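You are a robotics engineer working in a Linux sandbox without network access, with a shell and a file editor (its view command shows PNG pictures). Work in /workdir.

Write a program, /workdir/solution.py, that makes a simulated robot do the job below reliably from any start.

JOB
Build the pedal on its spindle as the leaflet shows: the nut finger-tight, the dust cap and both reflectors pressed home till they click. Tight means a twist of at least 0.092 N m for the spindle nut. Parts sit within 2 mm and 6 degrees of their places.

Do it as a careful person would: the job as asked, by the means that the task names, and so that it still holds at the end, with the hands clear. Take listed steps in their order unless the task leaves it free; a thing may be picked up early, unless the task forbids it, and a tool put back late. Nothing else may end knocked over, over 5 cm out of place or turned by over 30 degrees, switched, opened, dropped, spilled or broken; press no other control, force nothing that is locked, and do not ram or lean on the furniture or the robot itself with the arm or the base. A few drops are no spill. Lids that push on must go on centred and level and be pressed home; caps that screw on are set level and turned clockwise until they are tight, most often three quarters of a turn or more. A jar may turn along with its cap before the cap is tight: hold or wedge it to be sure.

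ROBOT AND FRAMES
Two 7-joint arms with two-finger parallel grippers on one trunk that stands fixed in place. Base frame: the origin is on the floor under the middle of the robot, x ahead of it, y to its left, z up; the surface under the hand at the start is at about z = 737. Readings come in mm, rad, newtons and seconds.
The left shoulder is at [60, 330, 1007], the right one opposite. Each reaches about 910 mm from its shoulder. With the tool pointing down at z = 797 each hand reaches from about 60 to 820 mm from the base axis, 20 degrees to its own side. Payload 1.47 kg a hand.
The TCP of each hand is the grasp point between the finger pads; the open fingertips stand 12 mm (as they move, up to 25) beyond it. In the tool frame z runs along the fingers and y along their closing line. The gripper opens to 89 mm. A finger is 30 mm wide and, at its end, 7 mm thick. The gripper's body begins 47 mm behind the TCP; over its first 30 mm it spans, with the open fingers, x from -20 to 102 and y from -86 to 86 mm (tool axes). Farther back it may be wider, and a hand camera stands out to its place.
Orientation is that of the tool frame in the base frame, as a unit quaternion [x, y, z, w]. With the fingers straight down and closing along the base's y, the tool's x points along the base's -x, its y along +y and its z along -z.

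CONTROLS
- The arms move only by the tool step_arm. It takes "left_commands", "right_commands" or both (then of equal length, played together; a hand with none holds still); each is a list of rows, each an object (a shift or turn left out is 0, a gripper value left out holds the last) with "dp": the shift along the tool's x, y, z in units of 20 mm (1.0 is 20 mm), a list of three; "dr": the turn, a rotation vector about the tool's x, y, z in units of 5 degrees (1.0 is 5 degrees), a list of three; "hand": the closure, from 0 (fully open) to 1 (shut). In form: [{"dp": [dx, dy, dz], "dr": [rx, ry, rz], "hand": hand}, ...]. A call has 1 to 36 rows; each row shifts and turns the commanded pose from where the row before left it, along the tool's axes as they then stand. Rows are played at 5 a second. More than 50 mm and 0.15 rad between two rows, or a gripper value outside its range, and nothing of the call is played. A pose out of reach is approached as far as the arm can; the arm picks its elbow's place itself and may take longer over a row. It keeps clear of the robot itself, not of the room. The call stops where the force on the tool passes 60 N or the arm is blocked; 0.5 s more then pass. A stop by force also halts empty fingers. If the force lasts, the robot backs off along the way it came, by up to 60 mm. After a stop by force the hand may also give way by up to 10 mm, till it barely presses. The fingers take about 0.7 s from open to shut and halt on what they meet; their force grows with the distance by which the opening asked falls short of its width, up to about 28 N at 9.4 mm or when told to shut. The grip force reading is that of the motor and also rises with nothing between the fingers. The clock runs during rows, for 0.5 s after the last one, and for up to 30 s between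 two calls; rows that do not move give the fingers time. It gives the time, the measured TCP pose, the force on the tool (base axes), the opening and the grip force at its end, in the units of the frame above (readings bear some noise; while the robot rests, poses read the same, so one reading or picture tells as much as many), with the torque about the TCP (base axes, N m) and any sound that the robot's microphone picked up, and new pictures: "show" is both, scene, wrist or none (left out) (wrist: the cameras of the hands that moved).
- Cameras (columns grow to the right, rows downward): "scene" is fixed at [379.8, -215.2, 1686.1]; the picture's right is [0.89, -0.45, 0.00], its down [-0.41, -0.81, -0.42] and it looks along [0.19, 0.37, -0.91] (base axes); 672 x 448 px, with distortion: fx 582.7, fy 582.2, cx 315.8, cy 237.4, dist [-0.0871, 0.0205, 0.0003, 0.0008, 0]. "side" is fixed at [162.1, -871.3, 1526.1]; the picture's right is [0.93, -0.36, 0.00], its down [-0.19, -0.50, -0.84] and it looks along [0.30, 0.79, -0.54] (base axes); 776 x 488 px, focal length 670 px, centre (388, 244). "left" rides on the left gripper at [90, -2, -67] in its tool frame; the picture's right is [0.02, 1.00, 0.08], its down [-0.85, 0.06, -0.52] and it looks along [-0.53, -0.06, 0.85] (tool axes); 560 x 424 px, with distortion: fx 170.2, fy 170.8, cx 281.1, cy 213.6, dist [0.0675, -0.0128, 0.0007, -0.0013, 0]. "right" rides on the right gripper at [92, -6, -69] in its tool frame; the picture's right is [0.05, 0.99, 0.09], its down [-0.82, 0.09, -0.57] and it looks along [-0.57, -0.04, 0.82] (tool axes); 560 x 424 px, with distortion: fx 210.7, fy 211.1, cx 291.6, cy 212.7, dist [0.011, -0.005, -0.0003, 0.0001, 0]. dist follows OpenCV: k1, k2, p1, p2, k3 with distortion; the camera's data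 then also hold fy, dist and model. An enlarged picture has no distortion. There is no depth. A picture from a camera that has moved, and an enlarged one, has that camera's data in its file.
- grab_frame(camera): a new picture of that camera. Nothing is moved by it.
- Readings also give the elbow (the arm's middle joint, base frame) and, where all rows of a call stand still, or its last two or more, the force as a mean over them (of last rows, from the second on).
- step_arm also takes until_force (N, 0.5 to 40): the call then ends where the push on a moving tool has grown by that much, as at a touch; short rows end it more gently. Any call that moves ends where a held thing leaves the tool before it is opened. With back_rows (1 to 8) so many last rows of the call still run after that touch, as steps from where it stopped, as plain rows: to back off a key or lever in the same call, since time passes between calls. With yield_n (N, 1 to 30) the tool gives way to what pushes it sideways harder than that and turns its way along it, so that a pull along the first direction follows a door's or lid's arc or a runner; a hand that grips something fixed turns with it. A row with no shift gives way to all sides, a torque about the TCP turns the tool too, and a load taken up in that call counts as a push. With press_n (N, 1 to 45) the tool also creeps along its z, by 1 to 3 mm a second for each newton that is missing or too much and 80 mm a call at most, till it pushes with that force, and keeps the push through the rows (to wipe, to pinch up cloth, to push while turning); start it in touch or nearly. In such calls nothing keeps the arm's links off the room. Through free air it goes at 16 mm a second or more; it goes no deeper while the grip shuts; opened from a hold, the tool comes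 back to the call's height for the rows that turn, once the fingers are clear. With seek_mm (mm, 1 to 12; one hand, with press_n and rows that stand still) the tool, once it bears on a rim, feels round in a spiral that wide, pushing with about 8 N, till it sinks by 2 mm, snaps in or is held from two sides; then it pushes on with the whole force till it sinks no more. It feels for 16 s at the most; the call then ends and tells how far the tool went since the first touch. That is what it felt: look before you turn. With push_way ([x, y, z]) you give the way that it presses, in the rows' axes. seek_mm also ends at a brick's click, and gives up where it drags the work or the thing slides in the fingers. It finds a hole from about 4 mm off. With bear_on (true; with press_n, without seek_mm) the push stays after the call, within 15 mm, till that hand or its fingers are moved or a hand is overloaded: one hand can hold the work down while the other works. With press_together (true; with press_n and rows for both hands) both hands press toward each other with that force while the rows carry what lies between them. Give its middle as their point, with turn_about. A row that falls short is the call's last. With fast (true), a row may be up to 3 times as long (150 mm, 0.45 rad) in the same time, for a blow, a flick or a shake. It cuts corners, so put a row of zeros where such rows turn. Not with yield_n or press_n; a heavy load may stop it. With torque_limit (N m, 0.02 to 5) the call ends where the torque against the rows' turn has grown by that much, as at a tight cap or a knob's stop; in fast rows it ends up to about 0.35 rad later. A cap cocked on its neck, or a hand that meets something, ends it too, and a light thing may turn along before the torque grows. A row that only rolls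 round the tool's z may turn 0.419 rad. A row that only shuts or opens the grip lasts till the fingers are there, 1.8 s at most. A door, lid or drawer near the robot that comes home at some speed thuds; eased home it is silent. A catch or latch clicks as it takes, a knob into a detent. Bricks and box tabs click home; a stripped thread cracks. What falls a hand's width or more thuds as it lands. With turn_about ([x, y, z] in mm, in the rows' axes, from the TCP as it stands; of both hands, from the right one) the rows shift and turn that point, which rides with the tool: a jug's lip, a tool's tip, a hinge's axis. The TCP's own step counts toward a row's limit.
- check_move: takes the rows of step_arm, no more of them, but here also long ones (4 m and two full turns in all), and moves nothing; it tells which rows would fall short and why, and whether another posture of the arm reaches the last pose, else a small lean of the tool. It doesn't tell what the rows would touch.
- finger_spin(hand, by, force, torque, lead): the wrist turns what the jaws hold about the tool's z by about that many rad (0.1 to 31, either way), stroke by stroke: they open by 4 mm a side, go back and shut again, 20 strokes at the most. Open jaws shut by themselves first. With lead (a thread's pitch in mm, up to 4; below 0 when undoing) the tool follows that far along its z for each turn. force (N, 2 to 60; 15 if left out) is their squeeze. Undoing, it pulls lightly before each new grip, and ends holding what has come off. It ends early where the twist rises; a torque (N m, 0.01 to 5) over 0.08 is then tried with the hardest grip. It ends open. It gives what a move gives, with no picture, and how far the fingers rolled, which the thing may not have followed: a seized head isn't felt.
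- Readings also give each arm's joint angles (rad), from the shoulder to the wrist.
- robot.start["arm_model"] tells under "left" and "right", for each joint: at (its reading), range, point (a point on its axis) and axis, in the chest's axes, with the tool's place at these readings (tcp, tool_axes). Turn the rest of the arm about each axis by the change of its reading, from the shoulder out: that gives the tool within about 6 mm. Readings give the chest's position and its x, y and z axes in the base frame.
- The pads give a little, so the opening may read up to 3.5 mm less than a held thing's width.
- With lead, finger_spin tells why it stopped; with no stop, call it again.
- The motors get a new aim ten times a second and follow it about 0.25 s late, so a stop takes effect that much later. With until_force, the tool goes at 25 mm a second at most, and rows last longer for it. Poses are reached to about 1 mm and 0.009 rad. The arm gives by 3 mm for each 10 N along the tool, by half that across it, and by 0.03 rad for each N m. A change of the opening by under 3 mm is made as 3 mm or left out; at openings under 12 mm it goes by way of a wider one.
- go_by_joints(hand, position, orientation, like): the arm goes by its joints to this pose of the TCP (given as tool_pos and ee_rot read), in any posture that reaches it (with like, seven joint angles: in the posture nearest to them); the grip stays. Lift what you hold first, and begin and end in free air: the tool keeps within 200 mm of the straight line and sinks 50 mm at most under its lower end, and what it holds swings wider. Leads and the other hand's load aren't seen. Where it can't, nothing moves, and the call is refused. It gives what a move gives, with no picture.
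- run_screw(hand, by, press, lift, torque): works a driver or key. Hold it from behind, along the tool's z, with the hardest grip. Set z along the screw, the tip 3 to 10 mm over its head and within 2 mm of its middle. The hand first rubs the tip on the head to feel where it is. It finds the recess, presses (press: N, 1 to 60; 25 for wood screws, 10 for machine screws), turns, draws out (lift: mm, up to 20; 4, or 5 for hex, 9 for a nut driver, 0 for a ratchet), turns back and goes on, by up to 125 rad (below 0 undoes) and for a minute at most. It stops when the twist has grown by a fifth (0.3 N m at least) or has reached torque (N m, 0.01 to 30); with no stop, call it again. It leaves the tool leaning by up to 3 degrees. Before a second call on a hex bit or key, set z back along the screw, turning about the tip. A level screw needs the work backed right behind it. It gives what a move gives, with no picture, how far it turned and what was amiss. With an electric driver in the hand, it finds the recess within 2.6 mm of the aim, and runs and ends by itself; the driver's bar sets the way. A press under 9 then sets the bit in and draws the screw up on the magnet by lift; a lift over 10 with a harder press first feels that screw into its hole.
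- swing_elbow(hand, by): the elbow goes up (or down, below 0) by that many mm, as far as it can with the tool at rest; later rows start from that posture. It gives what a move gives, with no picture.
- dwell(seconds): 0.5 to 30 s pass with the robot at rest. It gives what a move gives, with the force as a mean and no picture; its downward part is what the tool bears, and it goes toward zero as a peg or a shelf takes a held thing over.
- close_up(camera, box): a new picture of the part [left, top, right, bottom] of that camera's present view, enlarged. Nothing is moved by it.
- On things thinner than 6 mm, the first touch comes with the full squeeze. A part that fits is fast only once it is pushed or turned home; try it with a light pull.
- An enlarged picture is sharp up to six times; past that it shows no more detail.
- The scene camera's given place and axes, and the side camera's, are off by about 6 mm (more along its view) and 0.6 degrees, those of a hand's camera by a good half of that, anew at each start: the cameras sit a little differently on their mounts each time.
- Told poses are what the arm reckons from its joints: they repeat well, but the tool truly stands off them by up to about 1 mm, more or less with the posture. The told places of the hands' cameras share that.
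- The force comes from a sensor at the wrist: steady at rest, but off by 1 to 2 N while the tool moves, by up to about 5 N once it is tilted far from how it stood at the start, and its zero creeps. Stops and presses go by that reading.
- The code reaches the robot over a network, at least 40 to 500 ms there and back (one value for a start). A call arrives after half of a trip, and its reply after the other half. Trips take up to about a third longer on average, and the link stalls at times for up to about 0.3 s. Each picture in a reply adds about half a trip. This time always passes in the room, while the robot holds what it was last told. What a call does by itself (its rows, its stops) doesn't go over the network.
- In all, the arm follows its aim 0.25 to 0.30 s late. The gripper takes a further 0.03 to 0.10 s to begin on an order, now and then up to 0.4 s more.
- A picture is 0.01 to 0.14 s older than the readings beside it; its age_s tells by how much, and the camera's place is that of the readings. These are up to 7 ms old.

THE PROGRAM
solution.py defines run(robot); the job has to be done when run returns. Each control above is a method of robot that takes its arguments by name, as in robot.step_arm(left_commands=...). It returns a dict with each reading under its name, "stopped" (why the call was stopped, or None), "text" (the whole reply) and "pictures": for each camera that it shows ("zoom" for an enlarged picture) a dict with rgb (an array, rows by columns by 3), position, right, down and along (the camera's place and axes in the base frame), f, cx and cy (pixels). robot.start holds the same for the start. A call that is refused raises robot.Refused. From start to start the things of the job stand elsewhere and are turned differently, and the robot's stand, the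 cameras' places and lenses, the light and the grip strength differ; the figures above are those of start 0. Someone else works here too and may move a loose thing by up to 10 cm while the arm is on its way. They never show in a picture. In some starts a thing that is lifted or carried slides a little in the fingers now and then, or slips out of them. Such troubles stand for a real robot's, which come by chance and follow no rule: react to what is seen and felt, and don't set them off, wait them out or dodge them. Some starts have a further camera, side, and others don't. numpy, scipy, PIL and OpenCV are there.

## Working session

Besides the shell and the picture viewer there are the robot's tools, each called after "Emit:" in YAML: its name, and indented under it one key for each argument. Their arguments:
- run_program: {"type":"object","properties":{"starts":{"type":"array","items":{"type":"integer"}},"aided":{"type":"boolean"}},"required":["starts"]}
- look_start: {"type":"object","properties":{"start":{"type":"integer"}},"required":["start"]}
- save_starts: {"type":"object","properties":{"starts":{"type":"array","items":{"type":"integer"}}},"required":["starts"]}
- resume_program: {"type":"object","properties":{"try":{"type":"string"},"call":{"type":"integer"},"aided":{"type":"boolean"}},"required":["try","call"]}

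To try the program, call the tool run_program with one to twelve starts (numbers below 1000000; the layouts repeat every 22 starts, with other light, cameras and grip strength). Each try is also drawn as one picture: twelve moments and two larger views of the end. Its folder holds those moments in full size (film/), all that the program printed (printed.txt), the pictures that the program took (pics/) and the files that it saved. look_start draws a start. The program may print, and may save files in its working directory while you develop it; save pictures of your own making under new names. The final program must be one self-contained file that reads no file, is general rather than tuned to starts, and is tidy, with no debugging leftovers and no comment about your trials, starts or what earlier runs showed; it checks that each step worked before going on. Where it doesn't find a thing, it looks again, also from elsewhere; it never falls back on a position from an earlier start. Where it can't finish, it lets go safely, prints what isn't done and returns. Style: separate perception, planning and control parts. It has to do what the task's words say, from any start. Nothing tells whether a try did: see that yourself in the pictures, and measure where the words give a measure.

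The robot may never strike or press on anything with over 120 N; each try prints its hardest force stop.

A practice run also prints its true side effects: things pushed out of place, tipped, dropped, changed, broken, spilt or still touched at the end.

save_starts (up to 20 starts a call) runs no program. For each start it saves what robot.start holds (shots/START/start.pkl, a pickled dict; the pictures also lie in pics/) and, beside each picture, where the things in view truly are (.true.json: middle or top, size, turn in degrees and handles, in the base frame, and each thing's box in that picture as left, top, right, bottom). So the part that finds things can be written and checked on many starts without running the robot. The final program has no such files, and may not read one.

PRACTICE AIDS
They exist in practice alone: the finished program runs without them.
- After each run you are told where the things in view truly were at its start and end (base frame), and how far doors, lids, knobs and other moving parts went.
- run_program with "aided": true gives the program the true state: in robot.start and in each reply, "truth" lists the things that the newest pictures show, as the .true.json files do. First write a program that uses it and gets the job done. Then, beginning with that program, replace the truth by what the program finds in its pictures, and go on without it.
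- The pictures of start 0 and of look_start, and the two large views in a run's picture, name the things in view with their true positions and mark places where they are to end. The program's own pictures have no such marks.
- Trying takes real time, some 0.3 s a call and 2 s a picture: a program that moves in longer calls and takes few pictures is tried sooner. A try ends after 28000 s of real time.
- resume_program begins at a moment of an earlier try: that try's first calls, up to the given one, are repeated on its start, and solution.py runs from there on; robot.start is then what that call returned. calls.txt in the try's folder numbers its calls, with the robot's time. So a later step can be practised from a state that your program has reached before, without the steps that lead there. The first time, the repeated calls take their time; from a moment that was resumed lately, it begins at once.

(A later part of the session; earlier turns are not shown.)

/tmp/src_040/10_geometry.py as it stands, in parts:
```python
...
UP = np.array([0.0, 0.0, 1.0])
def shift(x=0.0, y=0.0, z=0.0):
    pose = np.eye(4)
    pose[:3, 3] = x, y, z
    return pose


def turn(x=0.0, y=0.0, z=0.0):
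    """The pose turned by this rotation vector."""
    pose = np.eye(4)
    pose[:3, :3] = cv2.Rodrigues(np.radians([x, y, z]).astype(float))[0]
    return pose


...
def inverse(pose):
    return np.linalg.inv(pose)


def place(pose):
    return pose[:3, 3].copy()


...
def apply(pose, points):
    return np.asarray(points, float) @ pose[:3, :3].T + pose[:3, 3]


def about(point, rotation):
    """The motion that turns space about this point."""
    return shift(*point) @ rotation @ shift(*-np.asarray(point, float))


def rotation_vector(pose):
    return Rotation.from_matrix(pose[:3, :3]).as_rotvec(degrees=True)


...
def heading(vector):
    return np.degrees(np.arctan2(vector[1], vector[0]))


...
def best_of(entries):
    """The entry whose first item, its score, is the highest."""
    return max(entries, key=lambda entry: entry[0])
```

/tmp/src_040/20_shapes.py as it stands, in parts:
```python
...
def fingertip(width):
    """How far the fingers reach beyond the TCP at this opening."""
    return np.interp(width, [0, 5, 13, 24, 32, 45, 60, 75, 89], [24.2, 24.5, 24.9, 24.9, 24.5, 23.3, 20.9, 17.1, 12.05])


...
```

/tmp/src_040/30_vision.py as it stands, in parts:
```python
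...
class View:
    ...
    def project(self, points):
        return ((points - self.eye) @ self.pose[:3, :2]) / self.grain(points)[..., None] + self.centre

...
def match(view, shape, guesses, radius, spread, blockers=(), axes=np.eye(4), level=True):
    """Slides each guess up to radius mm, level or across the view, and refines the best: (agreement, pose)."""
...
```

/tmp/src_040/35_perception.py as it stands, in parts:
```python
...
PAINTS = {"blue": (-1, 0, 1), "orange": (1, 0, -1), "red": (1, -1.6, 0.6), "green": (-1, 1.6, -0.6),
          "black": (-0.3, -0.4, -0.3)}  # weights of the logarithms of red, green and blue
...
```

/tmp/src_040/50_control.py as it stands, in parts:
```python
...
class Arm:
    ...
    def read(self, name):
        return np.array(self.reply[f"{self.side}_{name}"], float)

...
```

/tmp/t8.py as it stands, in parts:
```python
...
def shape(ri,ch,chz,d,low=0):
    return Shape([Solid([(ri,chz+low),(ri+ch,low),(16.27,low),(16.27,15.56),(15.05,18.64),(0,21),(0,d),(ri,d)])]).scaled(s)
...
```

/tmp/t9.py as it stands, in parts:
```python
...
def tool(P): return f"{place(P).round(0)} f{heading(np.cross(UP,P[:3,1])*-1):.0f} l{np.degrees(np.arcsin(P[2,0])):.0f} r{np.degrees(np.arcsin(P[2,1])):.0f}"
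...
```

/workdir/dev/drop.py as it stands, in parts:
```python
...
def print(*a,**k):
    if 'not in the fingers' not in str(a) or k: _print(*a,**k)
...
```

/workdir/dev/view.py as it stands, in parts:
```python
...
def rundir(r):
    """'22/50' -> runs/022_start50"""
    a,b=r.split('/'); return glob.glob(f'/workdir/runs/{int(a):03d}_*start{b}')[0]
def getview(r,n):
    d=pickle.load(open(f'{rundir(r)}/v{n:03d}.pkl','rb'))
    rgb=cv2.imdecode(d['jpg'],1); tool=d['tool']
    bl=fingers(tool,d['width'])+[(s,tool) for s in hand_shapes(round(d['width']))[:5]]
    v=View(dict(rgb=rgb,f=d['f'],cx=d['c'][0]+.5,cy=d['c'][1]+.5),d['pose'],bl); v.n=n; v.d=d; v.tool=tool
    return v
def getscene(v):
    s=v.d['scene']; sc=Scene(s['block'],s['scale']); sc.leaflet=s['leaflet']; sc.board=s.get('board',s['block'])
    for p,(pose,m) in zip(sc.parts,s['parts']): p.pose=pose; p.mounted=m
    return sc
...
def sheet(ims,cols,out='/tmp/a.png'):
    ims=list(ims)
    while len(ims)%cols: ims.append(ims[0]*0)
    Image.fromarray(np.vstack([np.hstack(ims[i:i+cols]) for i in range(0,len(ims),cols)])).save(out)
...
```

```bash
cd /workdir && cat > /tmp/h.py <<'EOF'
exec(open('/workdir/dev/view.py').read().split("if __name__")[0])
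import re
from multiprocessing import Pool
def cands(view,tool,part,expected):
    pivot, sideways = UP * (fingertip(10) - 6), turn(z=heading(tool[:3, 1]) - 90)
    spread = [0.7, 0.5, 2, 0.5, 2, 0.5 if part.keyed else 4]
    if part.keyed and abs(expected[1, 1]) > 0.7: spread[0] = spread[4] = 0.25
    swung = [about(pivot, turn(y=angle)) @ expected for angle in range(-48, 49, 8)]
    rolled = [expected @ turn(z=angle) for angle in range(-24, 25, 8)]
    a=match(view, part.shape, [tool @ expected], 0.5, spread, axes=sideways, level=False)
    b=match(view, part.shape, [tool @ expected], 2.5, spread, axes=sideways, level=False)
    c=match(view, part.shape, tool @ np.array(swung + rolled), 12, spread, axes=sideways, level=False)
    return a,b,c
def job(r):
    out=[]
    for l in open(rundir(r)+'/log.txt'):
        if '] held' in l:
            n=int(re.findall(r'v(\d+):',l)[-1]); v=getview(r,n); name,frame=v.d['held']
            if 'refl' not in name: continue
            sc=getscene(v); part=[p for p in sc.parts if p.name==name][0]; e=inverse(frame)
            s=f'{r} v{n} '
            for sc_,p in cands(v,v.tool,part,e):
                h=inverse(v.tool)@p; d=place(h)-place(e)
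                s+=f'| {sc_:.3f} {d[0]:5.1f} {d[2]:5.1f} r{rotation_vector(h@inverse(e))[1]:5.1f} '
            out.append(s)
    return out
if __name__=='__main__':
    with Pool(2) as p:
        for o in p.imap(job,['39/119','40/97','40/126','40/128','38/127','40/138','38/122','38/124','38/111','40/114']): print('\n'.join(o),flush=True)
EOF
timeout 560 python3 /tmp/h.py
```

```text
39/119 v86 | 0.752   1.8  -0.1 r  2.3 | 0.752   1.8  -0.1 r  2.3 | 0.825   0.0  -0.7 r -0.9 
39/119 v87 | 0.802  -1.9  -0.3 r -2.8 | 0.802  -1.9  -0.3 r -2.8 | 0.706   3.5   3.2 r  0.7 
39/119 v96 | 0.818   0.1  -0.8 r -1.0 | 0.818   0.1  -0.8 r -1.0 | 0.818   0.1  -0.8 r -1.0 
39/119 v97 | 0.781   0.3  -0.0 r  0.2 | 0.781   0.3  -0.0 r  0.2 | 0.792   0.2   0.2 r  0.4 
40/97 v97 | 0.838  -0.6   0.1 r -1.1 | 0.838  -0.6   0.1 r -1.1 | 0.838  -0.6   0.1 r -1.1 
40/97 v98 | 0.862   0.2  -0.1 r  0.1 | 0.862   0.2  -0.1 r  0.1 | 0.862   0.2  -0.1 r  0.1 
40/97 v107 | 0.765   1.3  -0.1 r  2.4 | 0.765   1.3  -0.1 r  2.4 | 0.765   1.3  -0.1 r  2.4 
40/97 v108 | 0.768   0.6  -0.4 r  0.0 | 0.660   1.5   1.2 r  0.7 | 0.768  -3.0   0.3 r -5.4 
40/97 v109 | 0.749  -0.4  -1.2 r  0.5 | 0.749  -0.4  -1.2 r  0.5 | 0.726  20.4  -4.9 r 31.9 
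40/97 v110 | 0.748   0.4  -0.4 r -0.1 | 0.748   0.4  -0.4 r -0.1 | 0.793   6.6   2.6 r  9.6 
40/97 v111 | 0.736   0.4  -0.4 r -0.1 | 0.715  -2.2  -1.9 r  0.2 | 0.752  -4.3   0.2 r -7.7 
40/97 v112 | 0.731  -0.1   0.2 r  1.2 | 0.731  -0.1   0.2 r  1.2 | 0.834  -1.0   0.9 r -5.3 
40/97 v115 | 0.738  -0.4   0.3 r -0.4 | 0.738  -0.4   0.3 r -0.4 | 0.818  -1.7   1.4 r -7.5 
40/97 v116 | 0.757   0.2  -0.1 r  0.3 | 0.757   0.2  -0.1 r  0.3 | 0.846  -0.7   0.6 r -6.2 
40/97 v117 | 0.759  -0.1   0.2 r  1.3 | 0.759  -0.1   0.2 r  1.3 | 0.710  30.3  -7.2 r 48.2 
40/97 v118 | 0.757   0.0  -0.0 r  1.4 | 0.757   0.0  -0.0 r  1.4 | 0.709  26.5  -4.4 r 40.7 
40/97 v119 | 0.741  -0.2   0.3 r  1.1 | 0.741  -0.2   0.3 r  1.1 | 0.724  30.4  -7.4 r 47.6 
40/97 v120 | 0.742  -0.1   0.2 r  1.8 | 0.742  -0.1   0.2 r  1.8 | 0.728  -3.4   3.3 r-14.5 
40/97 v121 | 0.777   0.2  -0.4 r  0.9 | 0.777   0.2  -0.4 r  0.9 | 0.833  -2.3   1.7 r-11.8 
40/97 v132 | 0.797   0.4  -0.1 r -1.4 | 0.797   0.4  -0.1 r -1.4 | 0.766   7.4   0.5 r-15.9 
40/97 v137 | 0.810  -0.1  -0.5 r  2.7 | 0.810  -0.1  -0.5 r  2.7 | 0.854   6.1   7.0 r-13.1 
40/97 v138 | 0.736   0.7  -0.7 r  0.2 | 0.753  -1.8  -1.5 r  0.7 | 0.867   6.5   6.8 r-15.5 
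40/126 v93 | 0.783   0.1  -0.3 r -0.4 | 0.783   0.1  -0.3 r -0.4 | 0.783   0.1  -0.3 r -0.4 
40/126 v94 | 0.741   0.6  -0.9 r -0.1 | 0.741   0.6  -0.9 r -0.1 | 0.779  -6.7   6.6 r-14.9 
40/126 v103 | 0.850   1.4   0.4 r  1.8 | 0.850   1.4   0.4 r  1.8 | 0.850   1.4   0.4 r  1.8 
40/126 v104 | 0.877  -1.7  -0.5 r -2.5 | 0.877  -1.7  -0.5 r -2.5 | 0.787  26.4  -5.9 r 39.7 
40/128 v93 | 0.802   0.4   1.1 r  0.1 | 0.813   0.9   0.6 r -0.1 | 0.813   0.9   0.6 r -0.1 
40/128 v94 | 0.838  -0.2   0.5 r  0.4 | 0.838  -0.2   0.5 r  0.4 | 0.838  -0.2   0.5 r  0.4 
40/128 v103 | 0.910   0.2  -0.1 r -0.4 | 0.910   0.2  -0.1 r -0.4 | 0.910   0.2  -0.1 r -0.4 
40/128 v104 | 0.889   0.1   0.1 r  0.2 | 0.889   0.1   0.1 r  0.2 | 0.889   0.1   0.1 r  0.2 
38/127 v128 | 0.859  -0.3  -0.5 r -0.5 | 0.859  -0.3  -0.5 r -0.5 | 0.859  -0.3  -0.5 r -0.5 
38/127 v129 | 0.883  -0.1   0.5 r  0.5 | 0.883  -0.1   0.5 r  0.5 | 0.883  -0.1   0.5 r  0.5 
38/127 v138 | 0.897  -0.2  -0.5 r  0.0 | 0.897  -0.2  -0.5 r  0.0 | 0.897  -0.2  -0.5 r  0.0 
38/127 v139 | 0.840   0.2  -0.2 r -0.1 | 0.840   0.2  -0.2 r -0.1 | 0.877  18.0 -20.2 r 38.9 
40/138 v96 | 0.673  -0.3  -0.4 r -0.5 | 0.673  -0.3  -0.4 r -0.5 | 0.755  -0.2  -0.3 r -0.4 
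40/138 v97 | 0.731   0.8  -0.7 r -0.2 | 0.731   0.8  -0.7 r -0.2 | 0.759   0.3   0.2 r  0.5 
40/138 v106 | 0.762  -0.3  -0.2 r -0.9 | 0.762  -0.3  -0.2 r -0.9 | 0.762  -0.3  -0.2 r -0.9 
40/138 v107 | 0.680   0.2   0.0 r  0.4 | 0.680   0.2   0.0 r  0.4 | 0.756   0.6  -0.3 r  0.2 
38/122 v98 | 0.892  -0.3  -0.1 r -0.4 | 0.892  -0.3  -0.1 r -0.4 | 0.892  -0.3  -0.1 r -0.4 
38/122 v99 | 0.887   0.6  -0.6 r -0.2 | 0.887   0.6  -0.6 r -0.2 | 0.887   0.6  -0.6 r -0.2 
38/122 v108 | 0.807   0.4   0.0 r  0.4 | 0.807   0.4   0.0 r  0.4 | 0.807   0.4   0.0 r  0.4 
38/122 v109 | 0.724   0.2   0.1 r  0.3 | 0.724   0.2   0.1 r  0.3 | 0.816   0.3   0.2 r  0.3 
38/124 v91 | 0.850   0.6  -1.4 r -0.8 | 0.850   0.6  -1.4 r -0.8 | 0.850   0.6  -1.4 r -0.8 
38/124 v92 | 0.809   0.5  -0.4 r  0.0 | 0.809   0.5  -0.4 r  0.0 | 0.809   0.5  -0.4 r  0.0 
38/124 v105 | 0.782  -0.1  -0.2 r  0.0 | 0.782  -0.1  -0.2 r  0.0 | 0.791  -0.0  -0.2 r  0.1 
38/124 v106 | 0.749   0.7  -0.6 r -0.0 | 0.749   0.7  -0.6 r -0.0 | 0.757   0.3   0.1 r  0.5 
38/111 v102 | 0.856   0.1  -0.9 r -0.5 | 0.856   0.1  -0.9 r -0.5 | 0.856   0.1  -0.9 r -0.5 
38/111 v103 | 0.828   0.2  -0.2 r -0.0 | 0.828   0.2  -0.2 r -0.0 | 0.828   0.2  -0.2 r -0.0 
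38/111 v116 | 0.855  -0.3  -2.0 r -0.9 | 0.855  -0.3  -2.0 r -0.9 | 0.855  -0.3  -2.0 r -0.9 
38/111 v117 | 0.831   0.3  -0.5 r -0.1 | 0.831   0.3  -0.5 r -0.1 | 0.831   0.3  -0.5 r -0.1 
40/114 v86 | 0.838  -1.1  -1.7 r -0.9 | 0.827  -1.4  -1.2 r -0.6 | 0.827  -1.4  -1.2 r -0.6 
40/114 v87 | 0.869   0.1   0.1 r  0.5 | 0.869   0.1   0.1 r  0.5 | 0.869   0.1   0.1 r  0.5 
40/114 v96 | 0.891  -0.9  -0.7 r -1.0 | 0.891  -0.9  -0.7 r -1.0 | 0.891  -0.9  -0.7 r -1.0 
40/114 v97 | 0.864   0.6  -0.7 r -0.3 | 0.864   0.6  -0.7 r -0.3 | 0.864   0.6  -0.7 r -0.3 
```

```bash
cd /workdir && cat > /tmp/h2.py <<'EOF'
exec(open('/workdir/dev/view.py').read().split("if __name__")[0])
ims=[]
for r,n in [('40/97',107),('40/97',108),('40/97',116),('40/97',138),('39/119',86),('40/126',94),('40/138',96),('38/122',109),('38/124',106),('40/128',94)]:
    v=getview(r,n); name,frame=v.d['held']; sc=getscene(v); part=[p for p in sc.parts if p.name==name][0]
    c=int(v.project(apply(v.tool@inverse(frame),part.shape.middle))[0])
    b=cv2.GaussianBlur(v.rgb,(0,0),1)
    red=np.log(b+8)@np.float32(PAINTS['red'])
    a=np.clip(v.rgb,0,255)[:,c-60:c+60]; a=255*(a/255)**0.7
    m=np.repeat(np.clip(60+red[:,c-60:c+60]*400,0,255)[...,None],3,2)
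    o=np.log(b+8)@np.float32([1,-1,0]); o=np.repeat(np.clip(o[:,c-60:c+60]*400,0,255)[...,None],3,2)
    ims.append(np.hstack([a,m,o]).astype(np.uint8))
sheet(ims,5)
EOF
python3 /tmp/h2.py
```

```text
(no output)
```

View /tmp/a.png

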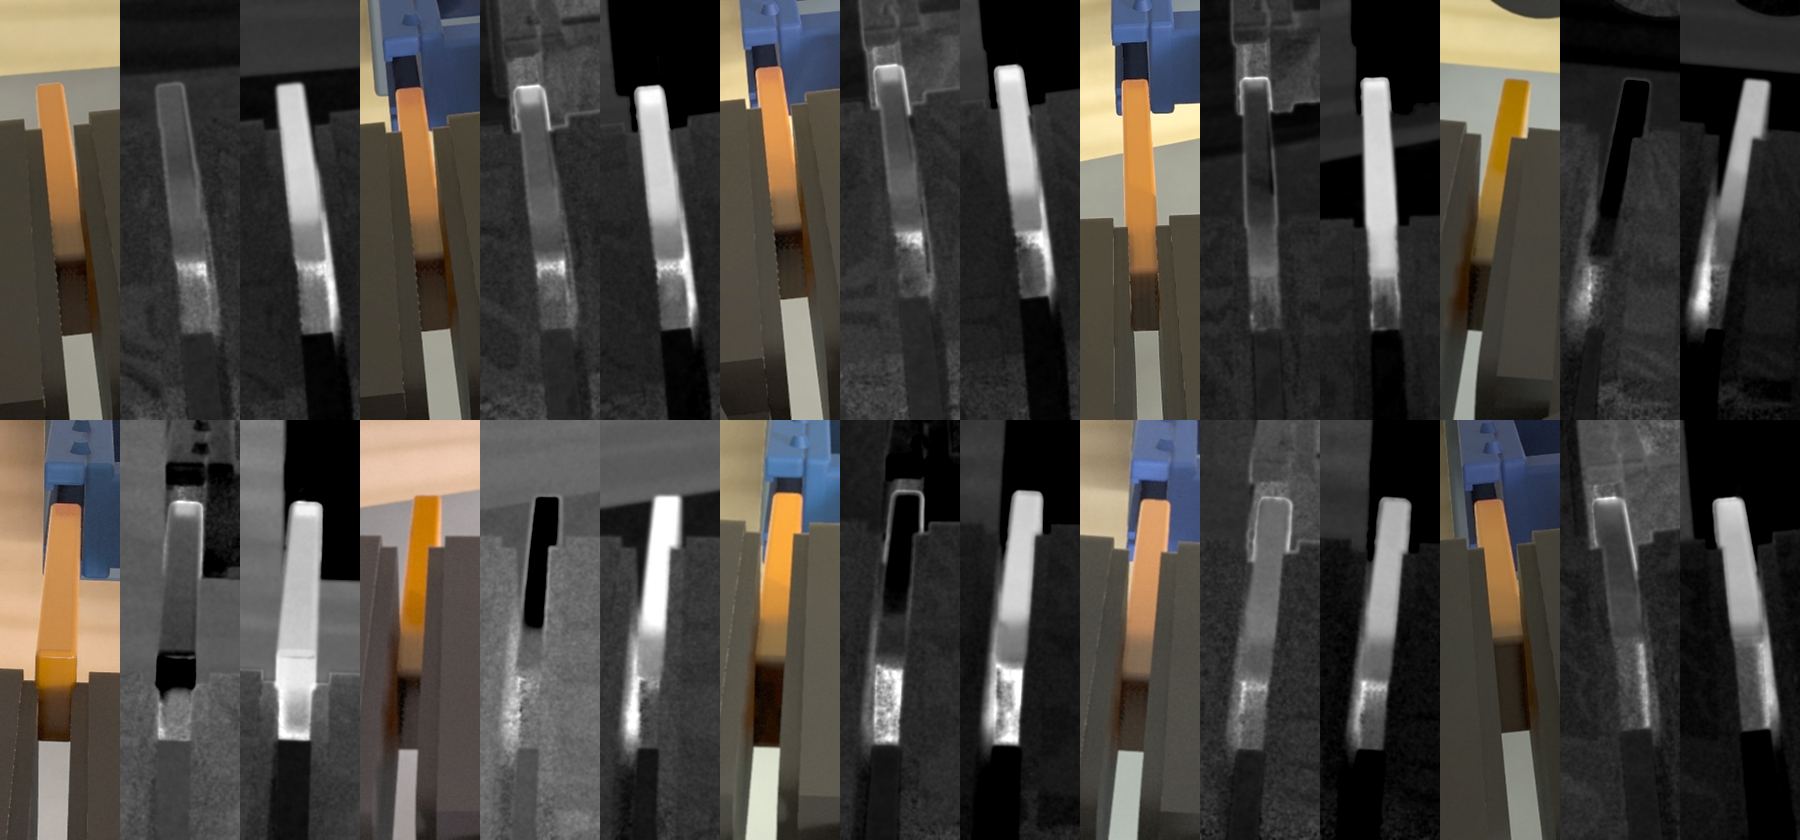

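```bash
cd /workdir && python3 - <<'EOF'
s=open('/tmp/h.py').read()
a=s.index('def cands'); b=s.index('def job')
s=s[:a]+'''import copy
def orange_only(view):
    redness = cv2.GaussianBlur(np.log(view.rgb + 8) @ np.float32([1, -1, 0]), (0, 0), 1)
    near = cv2.GaussianBlur(np.float32(redness > np.median(redness) + 0.22), (0, 0), 3.5)
    blurred, view = cv2.GaussianBlur(view.rgb, (0, 0), 12), copy.copy(view)
    view.rgb, view.fields = blurred + np.minimum(5 * near, 1)[..., None] * (view.rgb - blurred), {}
    return view
def cands(view,tool,part,expected):
    pivot, sideways = UP * (fingertip(10) - 6), turn(z=heading(tool[:3, 1]) - 90)
    spread = [0.7, 0.5, 2, 0.5, 2, 0.5 if part.keyed else 4]
    if part.keyed and abs(expected[1, 1]) > 0.7: spread[0] = spread[4] = 0.25
    swung = [about(pivot, turn(y=angle)) @ expected for angle in range(-48, 49, 4)]
    rolled = [expected @ turn(z=angle) for angle in range(-24, 25, 8)]
    a=match(view, part.shape, [tool @ expected], 2.5, spread, axes=sideways, level=False)
    view=orange_only(view)
    b=match(view, part.shape, [tool @ expected], 2.5, spread, axes=sideways, level=False)
    c=match(view, part.shape, tool @ np.array(swung + rolled), 12, spread, axes=sideways, level=False)
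    return a,b,c
'''+s[b:]
s=s.replace("'40/114']","'40/114','38/110']")
open('/tmp/h.py','w').write(s)
EOF
timeout 560 python3 /tmp/h.py
```

```text
39/119 v86 | 0.752   1.8  -0.1 r  2.3 | 0.820  -0.4  -0.3 r -0.9 | 0.846  -0.3  -0.2 r -0.5 
39/119 v87 | 0.802  -1.9  -0.3 r -2.8 | 0.595   1.7   2.2 r -0.7 | 0.807  -1.9  -0.3 r -3.0 
39/119 v96 | 0.818   0.1  -0.8 r -1.0 | 0.774  -0.1  -0.4 r -1.4 | 0.774  -0.1  -0.4 r -1.4 
39/119 v97 | 0.781   0.3  -0.0 r  0.2 | 0.743   0.1   0.2 r  0.1 | 0.750   0.2   0.2 r  0.4 
40/97 v97 | 0.838  -0.6   0.1 r -1.1 | 0.750  -0.3  -0.3 r -1.4 | 0.804  -0.3  -0.2 r -1.4 
40/97 v98 | 0.862   0.2  -0.1 r  0.1 | 0.815   0.2  -0.1 r  0.0 | 0.815   0.2  -0.1 r  0.0 
40/97 v107 | 0.765   1.3  -0.1 r  2.4 | 0.785  -0.5  -1.3 r -1.4 | 0.785  -0.5  -1.3 r -1.4 
40/97 v108 | 0.660   1.5   1.2 r  0.7 | 0.721  -0.5  -1.4 r -2.6 | 0.748  -3.7   0.9 r -9.5 
40/97 v109 | 0.749  -0.4  -1.2 r  0.5 | 0.693  -1.0  -1.4 r -0.4 | 0.622 -20.3 -11.5 r-43.4 
40/97 v110 | 0.748   0.4  -0.4 r -0.1 | 0.692  -0.8  -0.2 r -1.2 | 0.763  -3.4  -0.6 r -4.8 
40/97 v111 | 0.715  -2.2  -1.9 r  0.2 | 0.651  -2.3  -1.9 r -1.0 | 0.752  -3.3  -0.9 r -4.3 
40/97 v112 | 0.731  -0.1   0.2 r  1.2 | 0.628  -0.1   0.2 r  1.2 | 0.765  -1.1   1.0 r -5.3 
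40/97 v115 | 0.738  -0.4   0.3 r -0.4 | 0.688  -0.4   0.2 r -1.5 | 0.792  -2.8   2.6 r-10.6 
40/97 v116 | 0.757   0.2  -0.1 r  0.3 | 0.678   1.7   2.2 r -1.2 | 0.779  -1.1   1.1 r -6.0 
40/97 v117 | 0.759  -0.1   0.2 r  1.3 | 0.619  -0.5   0.6 r  0.5 | 0.632  -3.8   0.4 r-11.4 
40/97 v118 | 0.757   0.0  -0.0 r  1.4 | 0.639  -0.0   0.1 r  1.3 | 0.690  -3.5   0.4 r-10.7 
40/97 v119 | 0.741  -0.2   0.3 r  1.1 | 0.632  -0.3   0.4 r  1.0 | 0.701 -30.8 -28.3 r-41.4 
40/97 v120 | 0.742  -0.1   0.2 r  1.8 | 0.627  -0.5   0.6 r  0.9 | 0.630  28.5  -5.9 r 44.3 
40/97 v121 | 0.777   0.2  -0.4 r  0.9 | 0.661  -0.1  -0.2 r  0.4 | 0.698 -31.0 -28.3 r-44.0 
40/97 v132 | 0.797   0.4  -0.1 r -1.4 | 0.724   0.1   0.0 r -0.9 | 0.681  -2.9   0.3 r  7.9 
40/97 v137 | 0.810  -0.1  -0.5 r  2.7 | 0.765   0.9  -0.9 r -1.2 | 0.845   6.0   7.1 r-13.1 
40/97 v138 | 0.753  -1.8  -1.5 r  0.7 | 0.696  -0.6  -0.9 r -1.4 | 0.875   6.5   6.7 r-15.5 
40/126 v93 | 0.783   0.1  -0.3 r -0.4 | 0.760   0.2  -0.5 r -0.5 | 0.855  -0.1  -0.0 r -1.5 
40/126 v94 | 0.741   0.6  -0.9 r -0.1 | 0.767   0.8  -1.2 r -0.2 | 0.874  -0.3   0.6 r -0.9 
40/126 v103 | 0.850   1.4   0.4 r  1.8 | 0.872  -0.0  -0.6 r -1.2 | 0.872  -0.0  -0.6 r -1.2 
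40/126 v104 | 0.877  -1.7  -0.5 r -2.5 | 0.762  -1.5  -0.8 r -2.0 | 0.787  -1.8  -0.4 r -2.8 
40/128 v93 | 0.813   0.9   0.6 r -0.1 | 0.619   1.4  -0.1 r -0.5 | 0.745   0.9   0.7 r -0.4 
40/128 v94 | 0.838  -0.2   0.5 r  0.4 | 0.632   0.3  -0.2 r -0.0 | 0.759  -0.0   0.2 r -0.1 
40/128 v103 | 0.910   0.2  -0.1 r -0.4 | 0.807   0.2  -0.1 r -0.5 | 0.786  -0.2   0.6 r  0.2 
40/128 v104 | 0.889   0.1   0.1 r  0.2 | 0.779   0.1   0.0 r  0.1 | 0.779   0.1   0.0 r  0.1 
38/127 v128 | 0.859  -0.3  -0.5 r -0.5 | 0.690  -0.5  -0.2 r -1.6 | 0.723  -2.7   2.4 r -6.4 
38/127 v129 | 0.883  -0.1   0.5 r  0.5 | 0.674   0.1   0.2 r  0.5 | 0.708  -0.5   0.7 r -3.0 
38/127 v138 | 0.897  -0.2  -0.5 r  0.0 | 0.882  -0.0  -0.9 r -0.2 | 0.882  -0.0  -0.9 r -0.2 
38/127 v139 | 0.840   0.2  -0.2 r -0.1 | 0.748   0.1  -0.1 r -0.2 | 0.736  -1.3   2.1 r -3.2 
40/138 v96 | 0.673  -0.3  -0.4 r -0.5 | 0.643  -0.3  -0.4 r -0.8 | 0.781  -1.2   0.6 r -3.2 
40/138 v97 | 0.731   0.8  -0.7 r -0.2 | 0.709   0.2   0.2 r  0.0 | 0.696   0.2   0.3 r  0.2 
40/138 v106 | 0.762  -0.3  -0.2 r -0.9 | 0.766  -0.3  -0.2 r -0.9 | 0.775  -0.5   0.2 r -0.5 
40/138 v107 | 0.680   0.2   0.0 r  0.4 | 0.673   0.1   0.2 r  0.1 | 0.742  -0.8   1.2 r -3.4 
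38/122 v98 | 0.892  -0.3  -0.1 r -0.4 | 0.904  -0.3  -0.0 r -0.5 | 0.904  -0.3  -0.0 r -0.5 
38/122 v99 | 0.887   0.6  -0.6 r -0.2 | 0.883   0.3  -0.1 r  0.1 | 0.883   0.3  -0.1 r  0.1 
38/122 v108 | 0.807   0.4   0.0 r  0.4 | 0.833   0.5  -0.1 r  0.2 | 0.833   0.5  -0.1 r  0.2 
38/122 v109 | 0.724   0.2   0.1 r  0.3 | 0.788   0.2   0.1 r  0.3 | 0.814   0.3   0.2 r  0.2 
38/124 v91 | 0.850   0.6  -1.4 r -0.8 | 0.855  -0.0  -0.5 r -0.4 | 0.855  -0.0  -0.5 r -0.4 
38/124 v92 | 0.809   0.5  -0.4 r  0.0 | 0.809   0.3  -0.2 r  0.1 | 0.809   0.3  -0.2 r  0.1 
38/124 v105 | 0.782  -0.1  -0.2 r  0.0 | 0.651  -0.1  -0.3 r -0.5 | 0.651  -0.1  -0.3 r -0.5 
38/124 v106 | 0.749   0.7  -0.6 r -0.0 | 0.758   0.3  -0.1 r  0.1 | 0.738  -2.1   2.7 r -6.0 
38/111 v102 | 0.856   0.1  -0.9 r -0.5 | 0.786   0.1  -0.9 r -0.6 | 0.786   0.1  -0.9 r -0.6 
38/111 v103 | 0.828   0.2  -0.2 r -0.0 | 0.736   0.2  -0.2 r -0.1 | 0.736   0.2  -0.2 r -0.1 
38/111 v116 | 0.855  -0.3  -2.0 r -0.9 | 0.864  -0.2  -2.1 r -0.9 | 0.864  -0.2  -2.1 r -0.9 
38/111 v117 | 0.831   0.3  -0.5 r -0.1 | 0.851   0.4  -0.6 r -0.1 | 0.730  -3.0   4.6 r -8.8 
40/114 v86 | 0.827  -1.4  -1.2 r -0.6 | 0.822  -1.4  -1.2 r -0.8 | 0.822  -1.4  -1.2 r -0.8 
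40/114 v87 | 0.869   0.1   0.1 r  0.5 | 0.830   0.1   0.1 r  0.2 | 0.830   0.1   0.1 r  0.2 
40/114 v96 | 0.891  -0.9  -0.7 r -1.0 | 0.903  -1.0  -0.6 r -1.0 | 0.903  -1.0  -0.6 r -1.0 
40/114 v97 | 0.864   0.6  -0.7 r -0.3 | 0.886   0.2  -0.1 r -0.1 | 0.886   0.2  -0.1 r -0.1 
38/110 v100 | 0.906   0.7   1.4 r  3.5 | 0.889   1.1   0.9 r  4.8 | 0.915   2.1  -0.1 r  6.9 
38/110 v133 | 0.859  -1.0  -0.6 r -0.0 | 0.838  -1.0  -0.5 r -0.1 | 0.882   0.3  -0.7 r -4.1 
38/110 v134 | 0.843   0.8   0.6 r  0.0 | 0.850   0.6   0.7 r -0.0 | 0.859   1.2  -0.0 r -4.1 
38/110 v143 | 0.850  -1.1  -1.0 r -0.8 | 0.828  -1.1  -1.0 r -0.8 | 0.554  -6.1   2.2 r-19.1 
38/110 v144 | 0.847   0.1   0.2 r  0.3 | 0.842   0.1   0.2 r  0.3 | 0.842   0.1   0.2 r  0.3 
```

```bash
cd /workdir && python3 - <<'EOF'
s=open('/tmp/h.py').read()
a=s.index('def orange_only'); b=s.index('def job')
s=s[:a]+'''def orange_mask(view):
    redness = cv2.GaussianBlur(np.log(view.rgb + 8) @ np.float32([1, -1, 0]), (0, 0), 1)
    return np.float32(redness > np.median(redness) + 0.18)
def masked(view, mask):
    near = cv2.GaussianBlur(mask, (0, 0), 3.5)
    blurred, view = cv2.GaussianBlur(view.rgb, (0, 0), 12), copy.copy(view)
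    view.rgb, view.fields = blurred + np.minimum(5 * near, 1)[..., None] * (view.rgb - blurred), {}
    return view
def overlap(view, mask, shape, pose):
    drawn = np.zeros_like(mask)
    cv2.fillConvexPoly(drawn, cv2.convexHull(np.int32(view.project(apply(pose, shape.points)) + 0.5)), 1)
    return np.minimum(drawn, mask).sum() / np.maximum(drawn, mask).sum()
def cands(view,tool,part,expected):
    pivot, sideways = UP * (fingertip(10) - 6), turn(z=heading(tool[:3, 1]) - 90)
    spread = [0.7, 0.5, 2, 0.5, 2, 0.5 if part.keyed else 4]
    if part.keyed and abs(expected[1, 1]) > 0.7: spread[0] = spread[4] = 0.25
    mask=orange_mask(view); view=masked(view,mask)
    a=match(view, part.shape, [tool @ expected], 2.5, spread, axes=sideways, level=False)
    pts=apply(expected,part.shape.cloud); pivot=pts[(pts[:,2]<fingertip(10))&(abs(pts[:,0])<15)].mean(0)
    b=best_of((overlap(view,mask,part.shape,pose)-0.002*np.hypot(angle,drop), pose) for angle in range(-48,49,2) for drop in np.arange(-6,12,1.5) for pose in [shift(z=-drop)@tool@about(pivot,turn(y=angle))@expected])
    c=match(view, part.shape, [b[1]], 1.5, spread, axes=sideways, level=False)
    return a,b,c
'''+s[b:]
open('/tmp/h.py','w').write(s)
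EOF
time timeout 560 python3 /tmp/h.py
```

```text
39/119 v86 | 0.817  -0.4  -0.3 r -0.9 | 0.534  -1.7   1.3 r -2.0 | 0.757  -1.7   1.5 r -2.2 
39/119 v87 | 0.784  -0.4  -1.0 r -2.0 | 0.443   0.0   0.0 r  0.0 | 0.784  -0.4  -1.0 r -2.0 
39/119 v96 | 0.784  -0.1  -0.5 r -1.2 | 0.504  -0.0   0.0 r  0.0 | 0.784  -0.1  -0.5 r -1.2 
39/119 v97 | 0.757   0.2   0.1 r  0.1 | 0.465  -0.3   1.5 r  0.0 | 0.763  -0.5   1.0 r  0.6 
40/97 v97 | 0.817  -0.6   0.1 r -1.1 | 0.802  -1.7   1.3 r -2.0 | 0.829  -1.2   1.1 r -0.4 
40/97 v98 | 0.823   0.2  -0.1 r  0.1 | 0.795   0.0  -0.0 r  0.0 | 0.823   0.2  -0.1 r  0.1 
40/97 v107 | 0.844  -0.3  -1.5 r -1.3 | 0.843  -1.5  -0.3 r -2.0 | 0.838  -0.7  -1.2 r -1.4 
40/97 v108 | 0.719  -0.4  -1.4 r -2.5 | 0.812  -6.8   4.7 r -8.0 | 0.760  -6.5   4.9 r -7.8 
40/97 v109 | 0.719  -1.1  -1.6 r -0.8 | 0.805  -6.4   1.8 r -8.0 | 0.780  -6.7   1.8 r -8.9 
40/97 v110 | 0.703  -0.8  -0.0 r -0.8 | 0.815  -6.7   4.9 r -8.0 | 0.748  -7.7   4.9 r -8.4 
40/97 v111 | 0.681  -2.3  -2.0 r -1.0 | 0.812  -6.5   3.4 r -8.0 | 0.756  -6.9   3.6 r -8.8 
40/97 v112 | 0.693   1.2   2.0 r -1.2 | 0.795  -5.2   6.7 r -6.0 | 0.755  -5.2   6.6 r -6.0 
40/97 v115 | 0.736  -0.4   0.2 r -1.5 | 0.847  -3.4   4.0 r -4.0 | 0.871  -3.4   4.0 r -4.8 
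40/97 v116 | 0.704  -0.2   0.1 r -2.7 | 0.717  -6.9   9.3 r -8.0 | 0.769  -7.5   9.6 r -8.0 
40/97 v117 | 0.622  -0.5   0.6 r  0.5 | 0.753  -6.8   9.4 r -8.0 | 0.754  -7.2   9.0 r -7.4 
40/97 v118 | 0.648  -0.1   0.1 r  1.3 | 0.734  -6.6   9.5 r -8.0 | 0.761  -7.2   9.0 r -6.7 
40/97 v119 | 0.651  -0.4   0.5 r  1.0 | 0.729  -4.7   6.9 r -6.0 | 0.715  -5.5   6.7 r -5.8 
40/97 v120 | 0.627  -0.3   0.5 r  1.3 | 0.722  -7.7   9.2 r-10.0 | 0.732  -7.5   9.3 r -7.9 
40/97 v121 | 0.727   0.6  -0.9 r  1.7 | 0.745  -5.9   6.6 r -8.0 | 0.804  -5.8   6.6 r -8.9 
40/97 v132 | 0.728   0.1   0.0 r -1.0 | 0.607  -0.0   0.0 r -0.0 | 0.728   0.1   0.0 r -1.0 
40/97 v137 | 0.751   1.5  -0.5 r -2.3 | 0.852   0.3   3.0 r -4.0 | 0.771   1.7   3.3 r -5.4 
40/97 v138 | 0.676  -1.8  -1.3 r  0.6 | 0.812   1.0   6.0 r -8.0 | 0.768   0.6   6.1 r -8.3 
40/126 v93 | 0.865   0.1  -0.6 r -1.7 | 0.110   3.1   1.7 r  4.0 | 0.764   3.6   1.9 r  4.6 
40/126 v94 | 0.765   0.7  -1.2 r -0.2 | 0.882  -0.3   1.5 r -0.0 | 0.870  -0.0  -0.0 r -1.2 
40/126 v103 | 0.864   1.4   0.4 r  1.8 | 0.174  16.1  -0.1 r 20.0 | 0.579  14.5  -0.1 r 18.6 
40/126 v104 | 0.784  -1.4  -0.9 r -2.0 | 0.825  -9.4   8.6 r-10.0 | 0.788  -9.2   8.7 r -9.8 
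40/128 v93 | 0.622   1.4  -0.1 r -0.5 | 0.595  -1.1   2.8 r -0.0 | 0.751  -0.3   1.8 r -0.2 
40/128 v94 | 0.660   0.2  -0.0 r  0.1 | 0.700  -0.6   1.4 r  0.0 | 0.674  -0.6   0.9 r  0.5 
40/128 v103 | 0.811   0.2  -0.0 r -0.4 | 0.695   0.0   0.0 r -0.0 | 0.811   0.2  -0.0 r -0.4 
40/128 v104 | 0.787   0.1   0.1 r  0.1 | 0.716  -0.0   0.0 r  0.0 | 0.787   0.1   0.1 r  0.1 
38/127 v128 | 0.708  -0.4  -0.4 r -1.2 | 0.578  -1.8   1.2 r -2.0 | 0.709  -1.6   1.2 r -2.4 
38/127 v129 | 0.742  -0.1   0.4 r  0.3 | 0.627  -2.4   4.1 r -2.0 | 0.721  -2.3   3.4 r -0.9 
38/127 v138 | 0.883   0.0  -0.9 r -0.3 | 0.746  -0.0   0.0 r -0.0 | 0.883   0.0  -0.9 r -0.3 
38/127 v139 | 0.749   0.2  -0.2 r -0.2 | 0.864  -1.8   2.8 r -2.0 | 0.776  -0.8   1.7 r  0.8 
40/138 v96 | 0.623  -0.2  -0.5 r  0.2 | 0.535  -2.0   2.7 r -2.0 | 0.775  -2.1   2.0 r -2.2 
40/138 v97 | 0.709   0.3   0.1 r  0.0 | 0.656  -0.3   1.5 r -0.0 | 0.825  -0.1   0.7 r  0.2 
40/138 v106 | 0.768  -0.3  -0.2 r -1.0 | 0.344  -0.2   3.0 r  0.0 | 0.794  -1.3   1.3 r  0.1 
40/138 v107 | 0.687   0.2   0.0 r  0.3 | 0.475  -0.2   1.5 r  0.0 | 0.792  -0.2   0.7 r  0.7 
38/122 v98 | 0.903  -0.3  -0.1 r -0.5 | 0.916  -0.0   0.0 r  0.0 | 0.903  -0.3  -0.1 r -0.5 
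38/122 v99 | 0.883   0.3  -0.1 r  0.1 | 0.862  -0.0   0.0 r -0.0 | 0.883   0.3  -0.1 r  0.1 
38/122 v108 | 0.824   0.5  -0.1 r  0.2 | 0.737   0.0  -0.0 r -0.0 | 0.824   0.5  -0.1 r  0.2 
38/122 v109 | 0.765  -0.1   0.5 r  0.4 | 0.717  -0.0   0.0 r -0.0 | 0.765  -0.1   0.5 r  0.4 
38/124 v91 | 0.849   0.0  -0.6 r -0.4 | 0.775  -0.0   0.0 r  0.0 | 0.849   0.0  -0.6 r -0.4 
38/124 v92 | 0.796   0.5  -0.4 r  0.0 | 0.749   0.0   0.0 r  0.0 | 0.796   0.5  -0.4 r  0.0 
38/124 v105 | 0.697  -0.1  -0.3 r -0.1 | 0.747  -2.0   2.7 r -2.0 | 0.739  -2.5   2.8 r -1.5 
38/124 v106 | 0.760   0.2   0.1 r  0.2 | 0.780  -4.0   5.3 r -4.0 | 0.755  -4.4   6.0 r -3.4 
38/111 v102 | 0.834   0.1  -0.8 r -0.5 | 0.885   0.0  -0.0 r  0.0 | 0.834   0.1  -0.8 r -0.5 
38/111 v103 | 0.788   0.2  -0.2 r -0.0 | 0.871  -0.4   1.4 r  0.0 | 0.832  -0.8   1.3 r  0.6 
38/111 v116 | 0.863  -0.2  -2.1 r -0.9 | 0.915   0.4  -1.4 r -0.0 | 0.887   0.2  -2.7 r -1.1 
38/111 v117 | 0.850   0.4  -0.6 r -0.1 | 0.909  -0.0   0.0 r  0.0 | 0.850   0.4  -0.6 r -0.1 
40/114 v86 | 0.829  -1.3  -1.3 r -0.7 | 0.825  -1.5  -1.5 r -2.0 | 0.850  -1.0  -1.9 r -1.2 
40/114 v87 | 0.866   0.1   0.2 r  0.4 | 0.255   0.0   0.0 r -0.0 | 0.866   0.1   0.2 r  0.4 
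40/114 v96 | 0.900  -1.0  -0.6 r -1.0 | 0.192  17.6  -1.9 r 22.0 | 0.559  18.2  -2.4 r 22.8 
40/114 v97 | 0.890   0.2  -0.2 r -0.1 | 0.882  -0.0   0.0 r  0.0 | 0.890   0.2  -0.2 r -0.1 
38/110 v100 | 0.883   1.0   1.1 r  4.5 | 0.800  -0.8   2.9 r  2.0 | 0.837  -1.5   3.5 r -2.5 
38/110 v133 | 0.847  -0.7  -0.4 r -0.0 | 0.889   0.4  -0.5 r -6.0 | 0.897   0.6  -0.8 r -5.9 
38/110 v134 | 0.851   0.6   0.7 r -0.0 | 0.895   0.0  -0.0 r  0.0 | 0.851   0.6   0.7 r -0.0 
38/110 v143 | 0.831  -1.1  -1.0 r -0.9 | 0.734   0.1  -1.5 r  0.0 | 0.798  -0.7  -1.7 r -1.2 
38/110 v144 | 0.845   0.1   0.2 r  0.3 | 0.836  -0.0   0.0 r  0.0 | 0.845   0.1   0.2 r  0.3 
real	0m27.180s
user	0m49.585s
sys	0m0.489s
```

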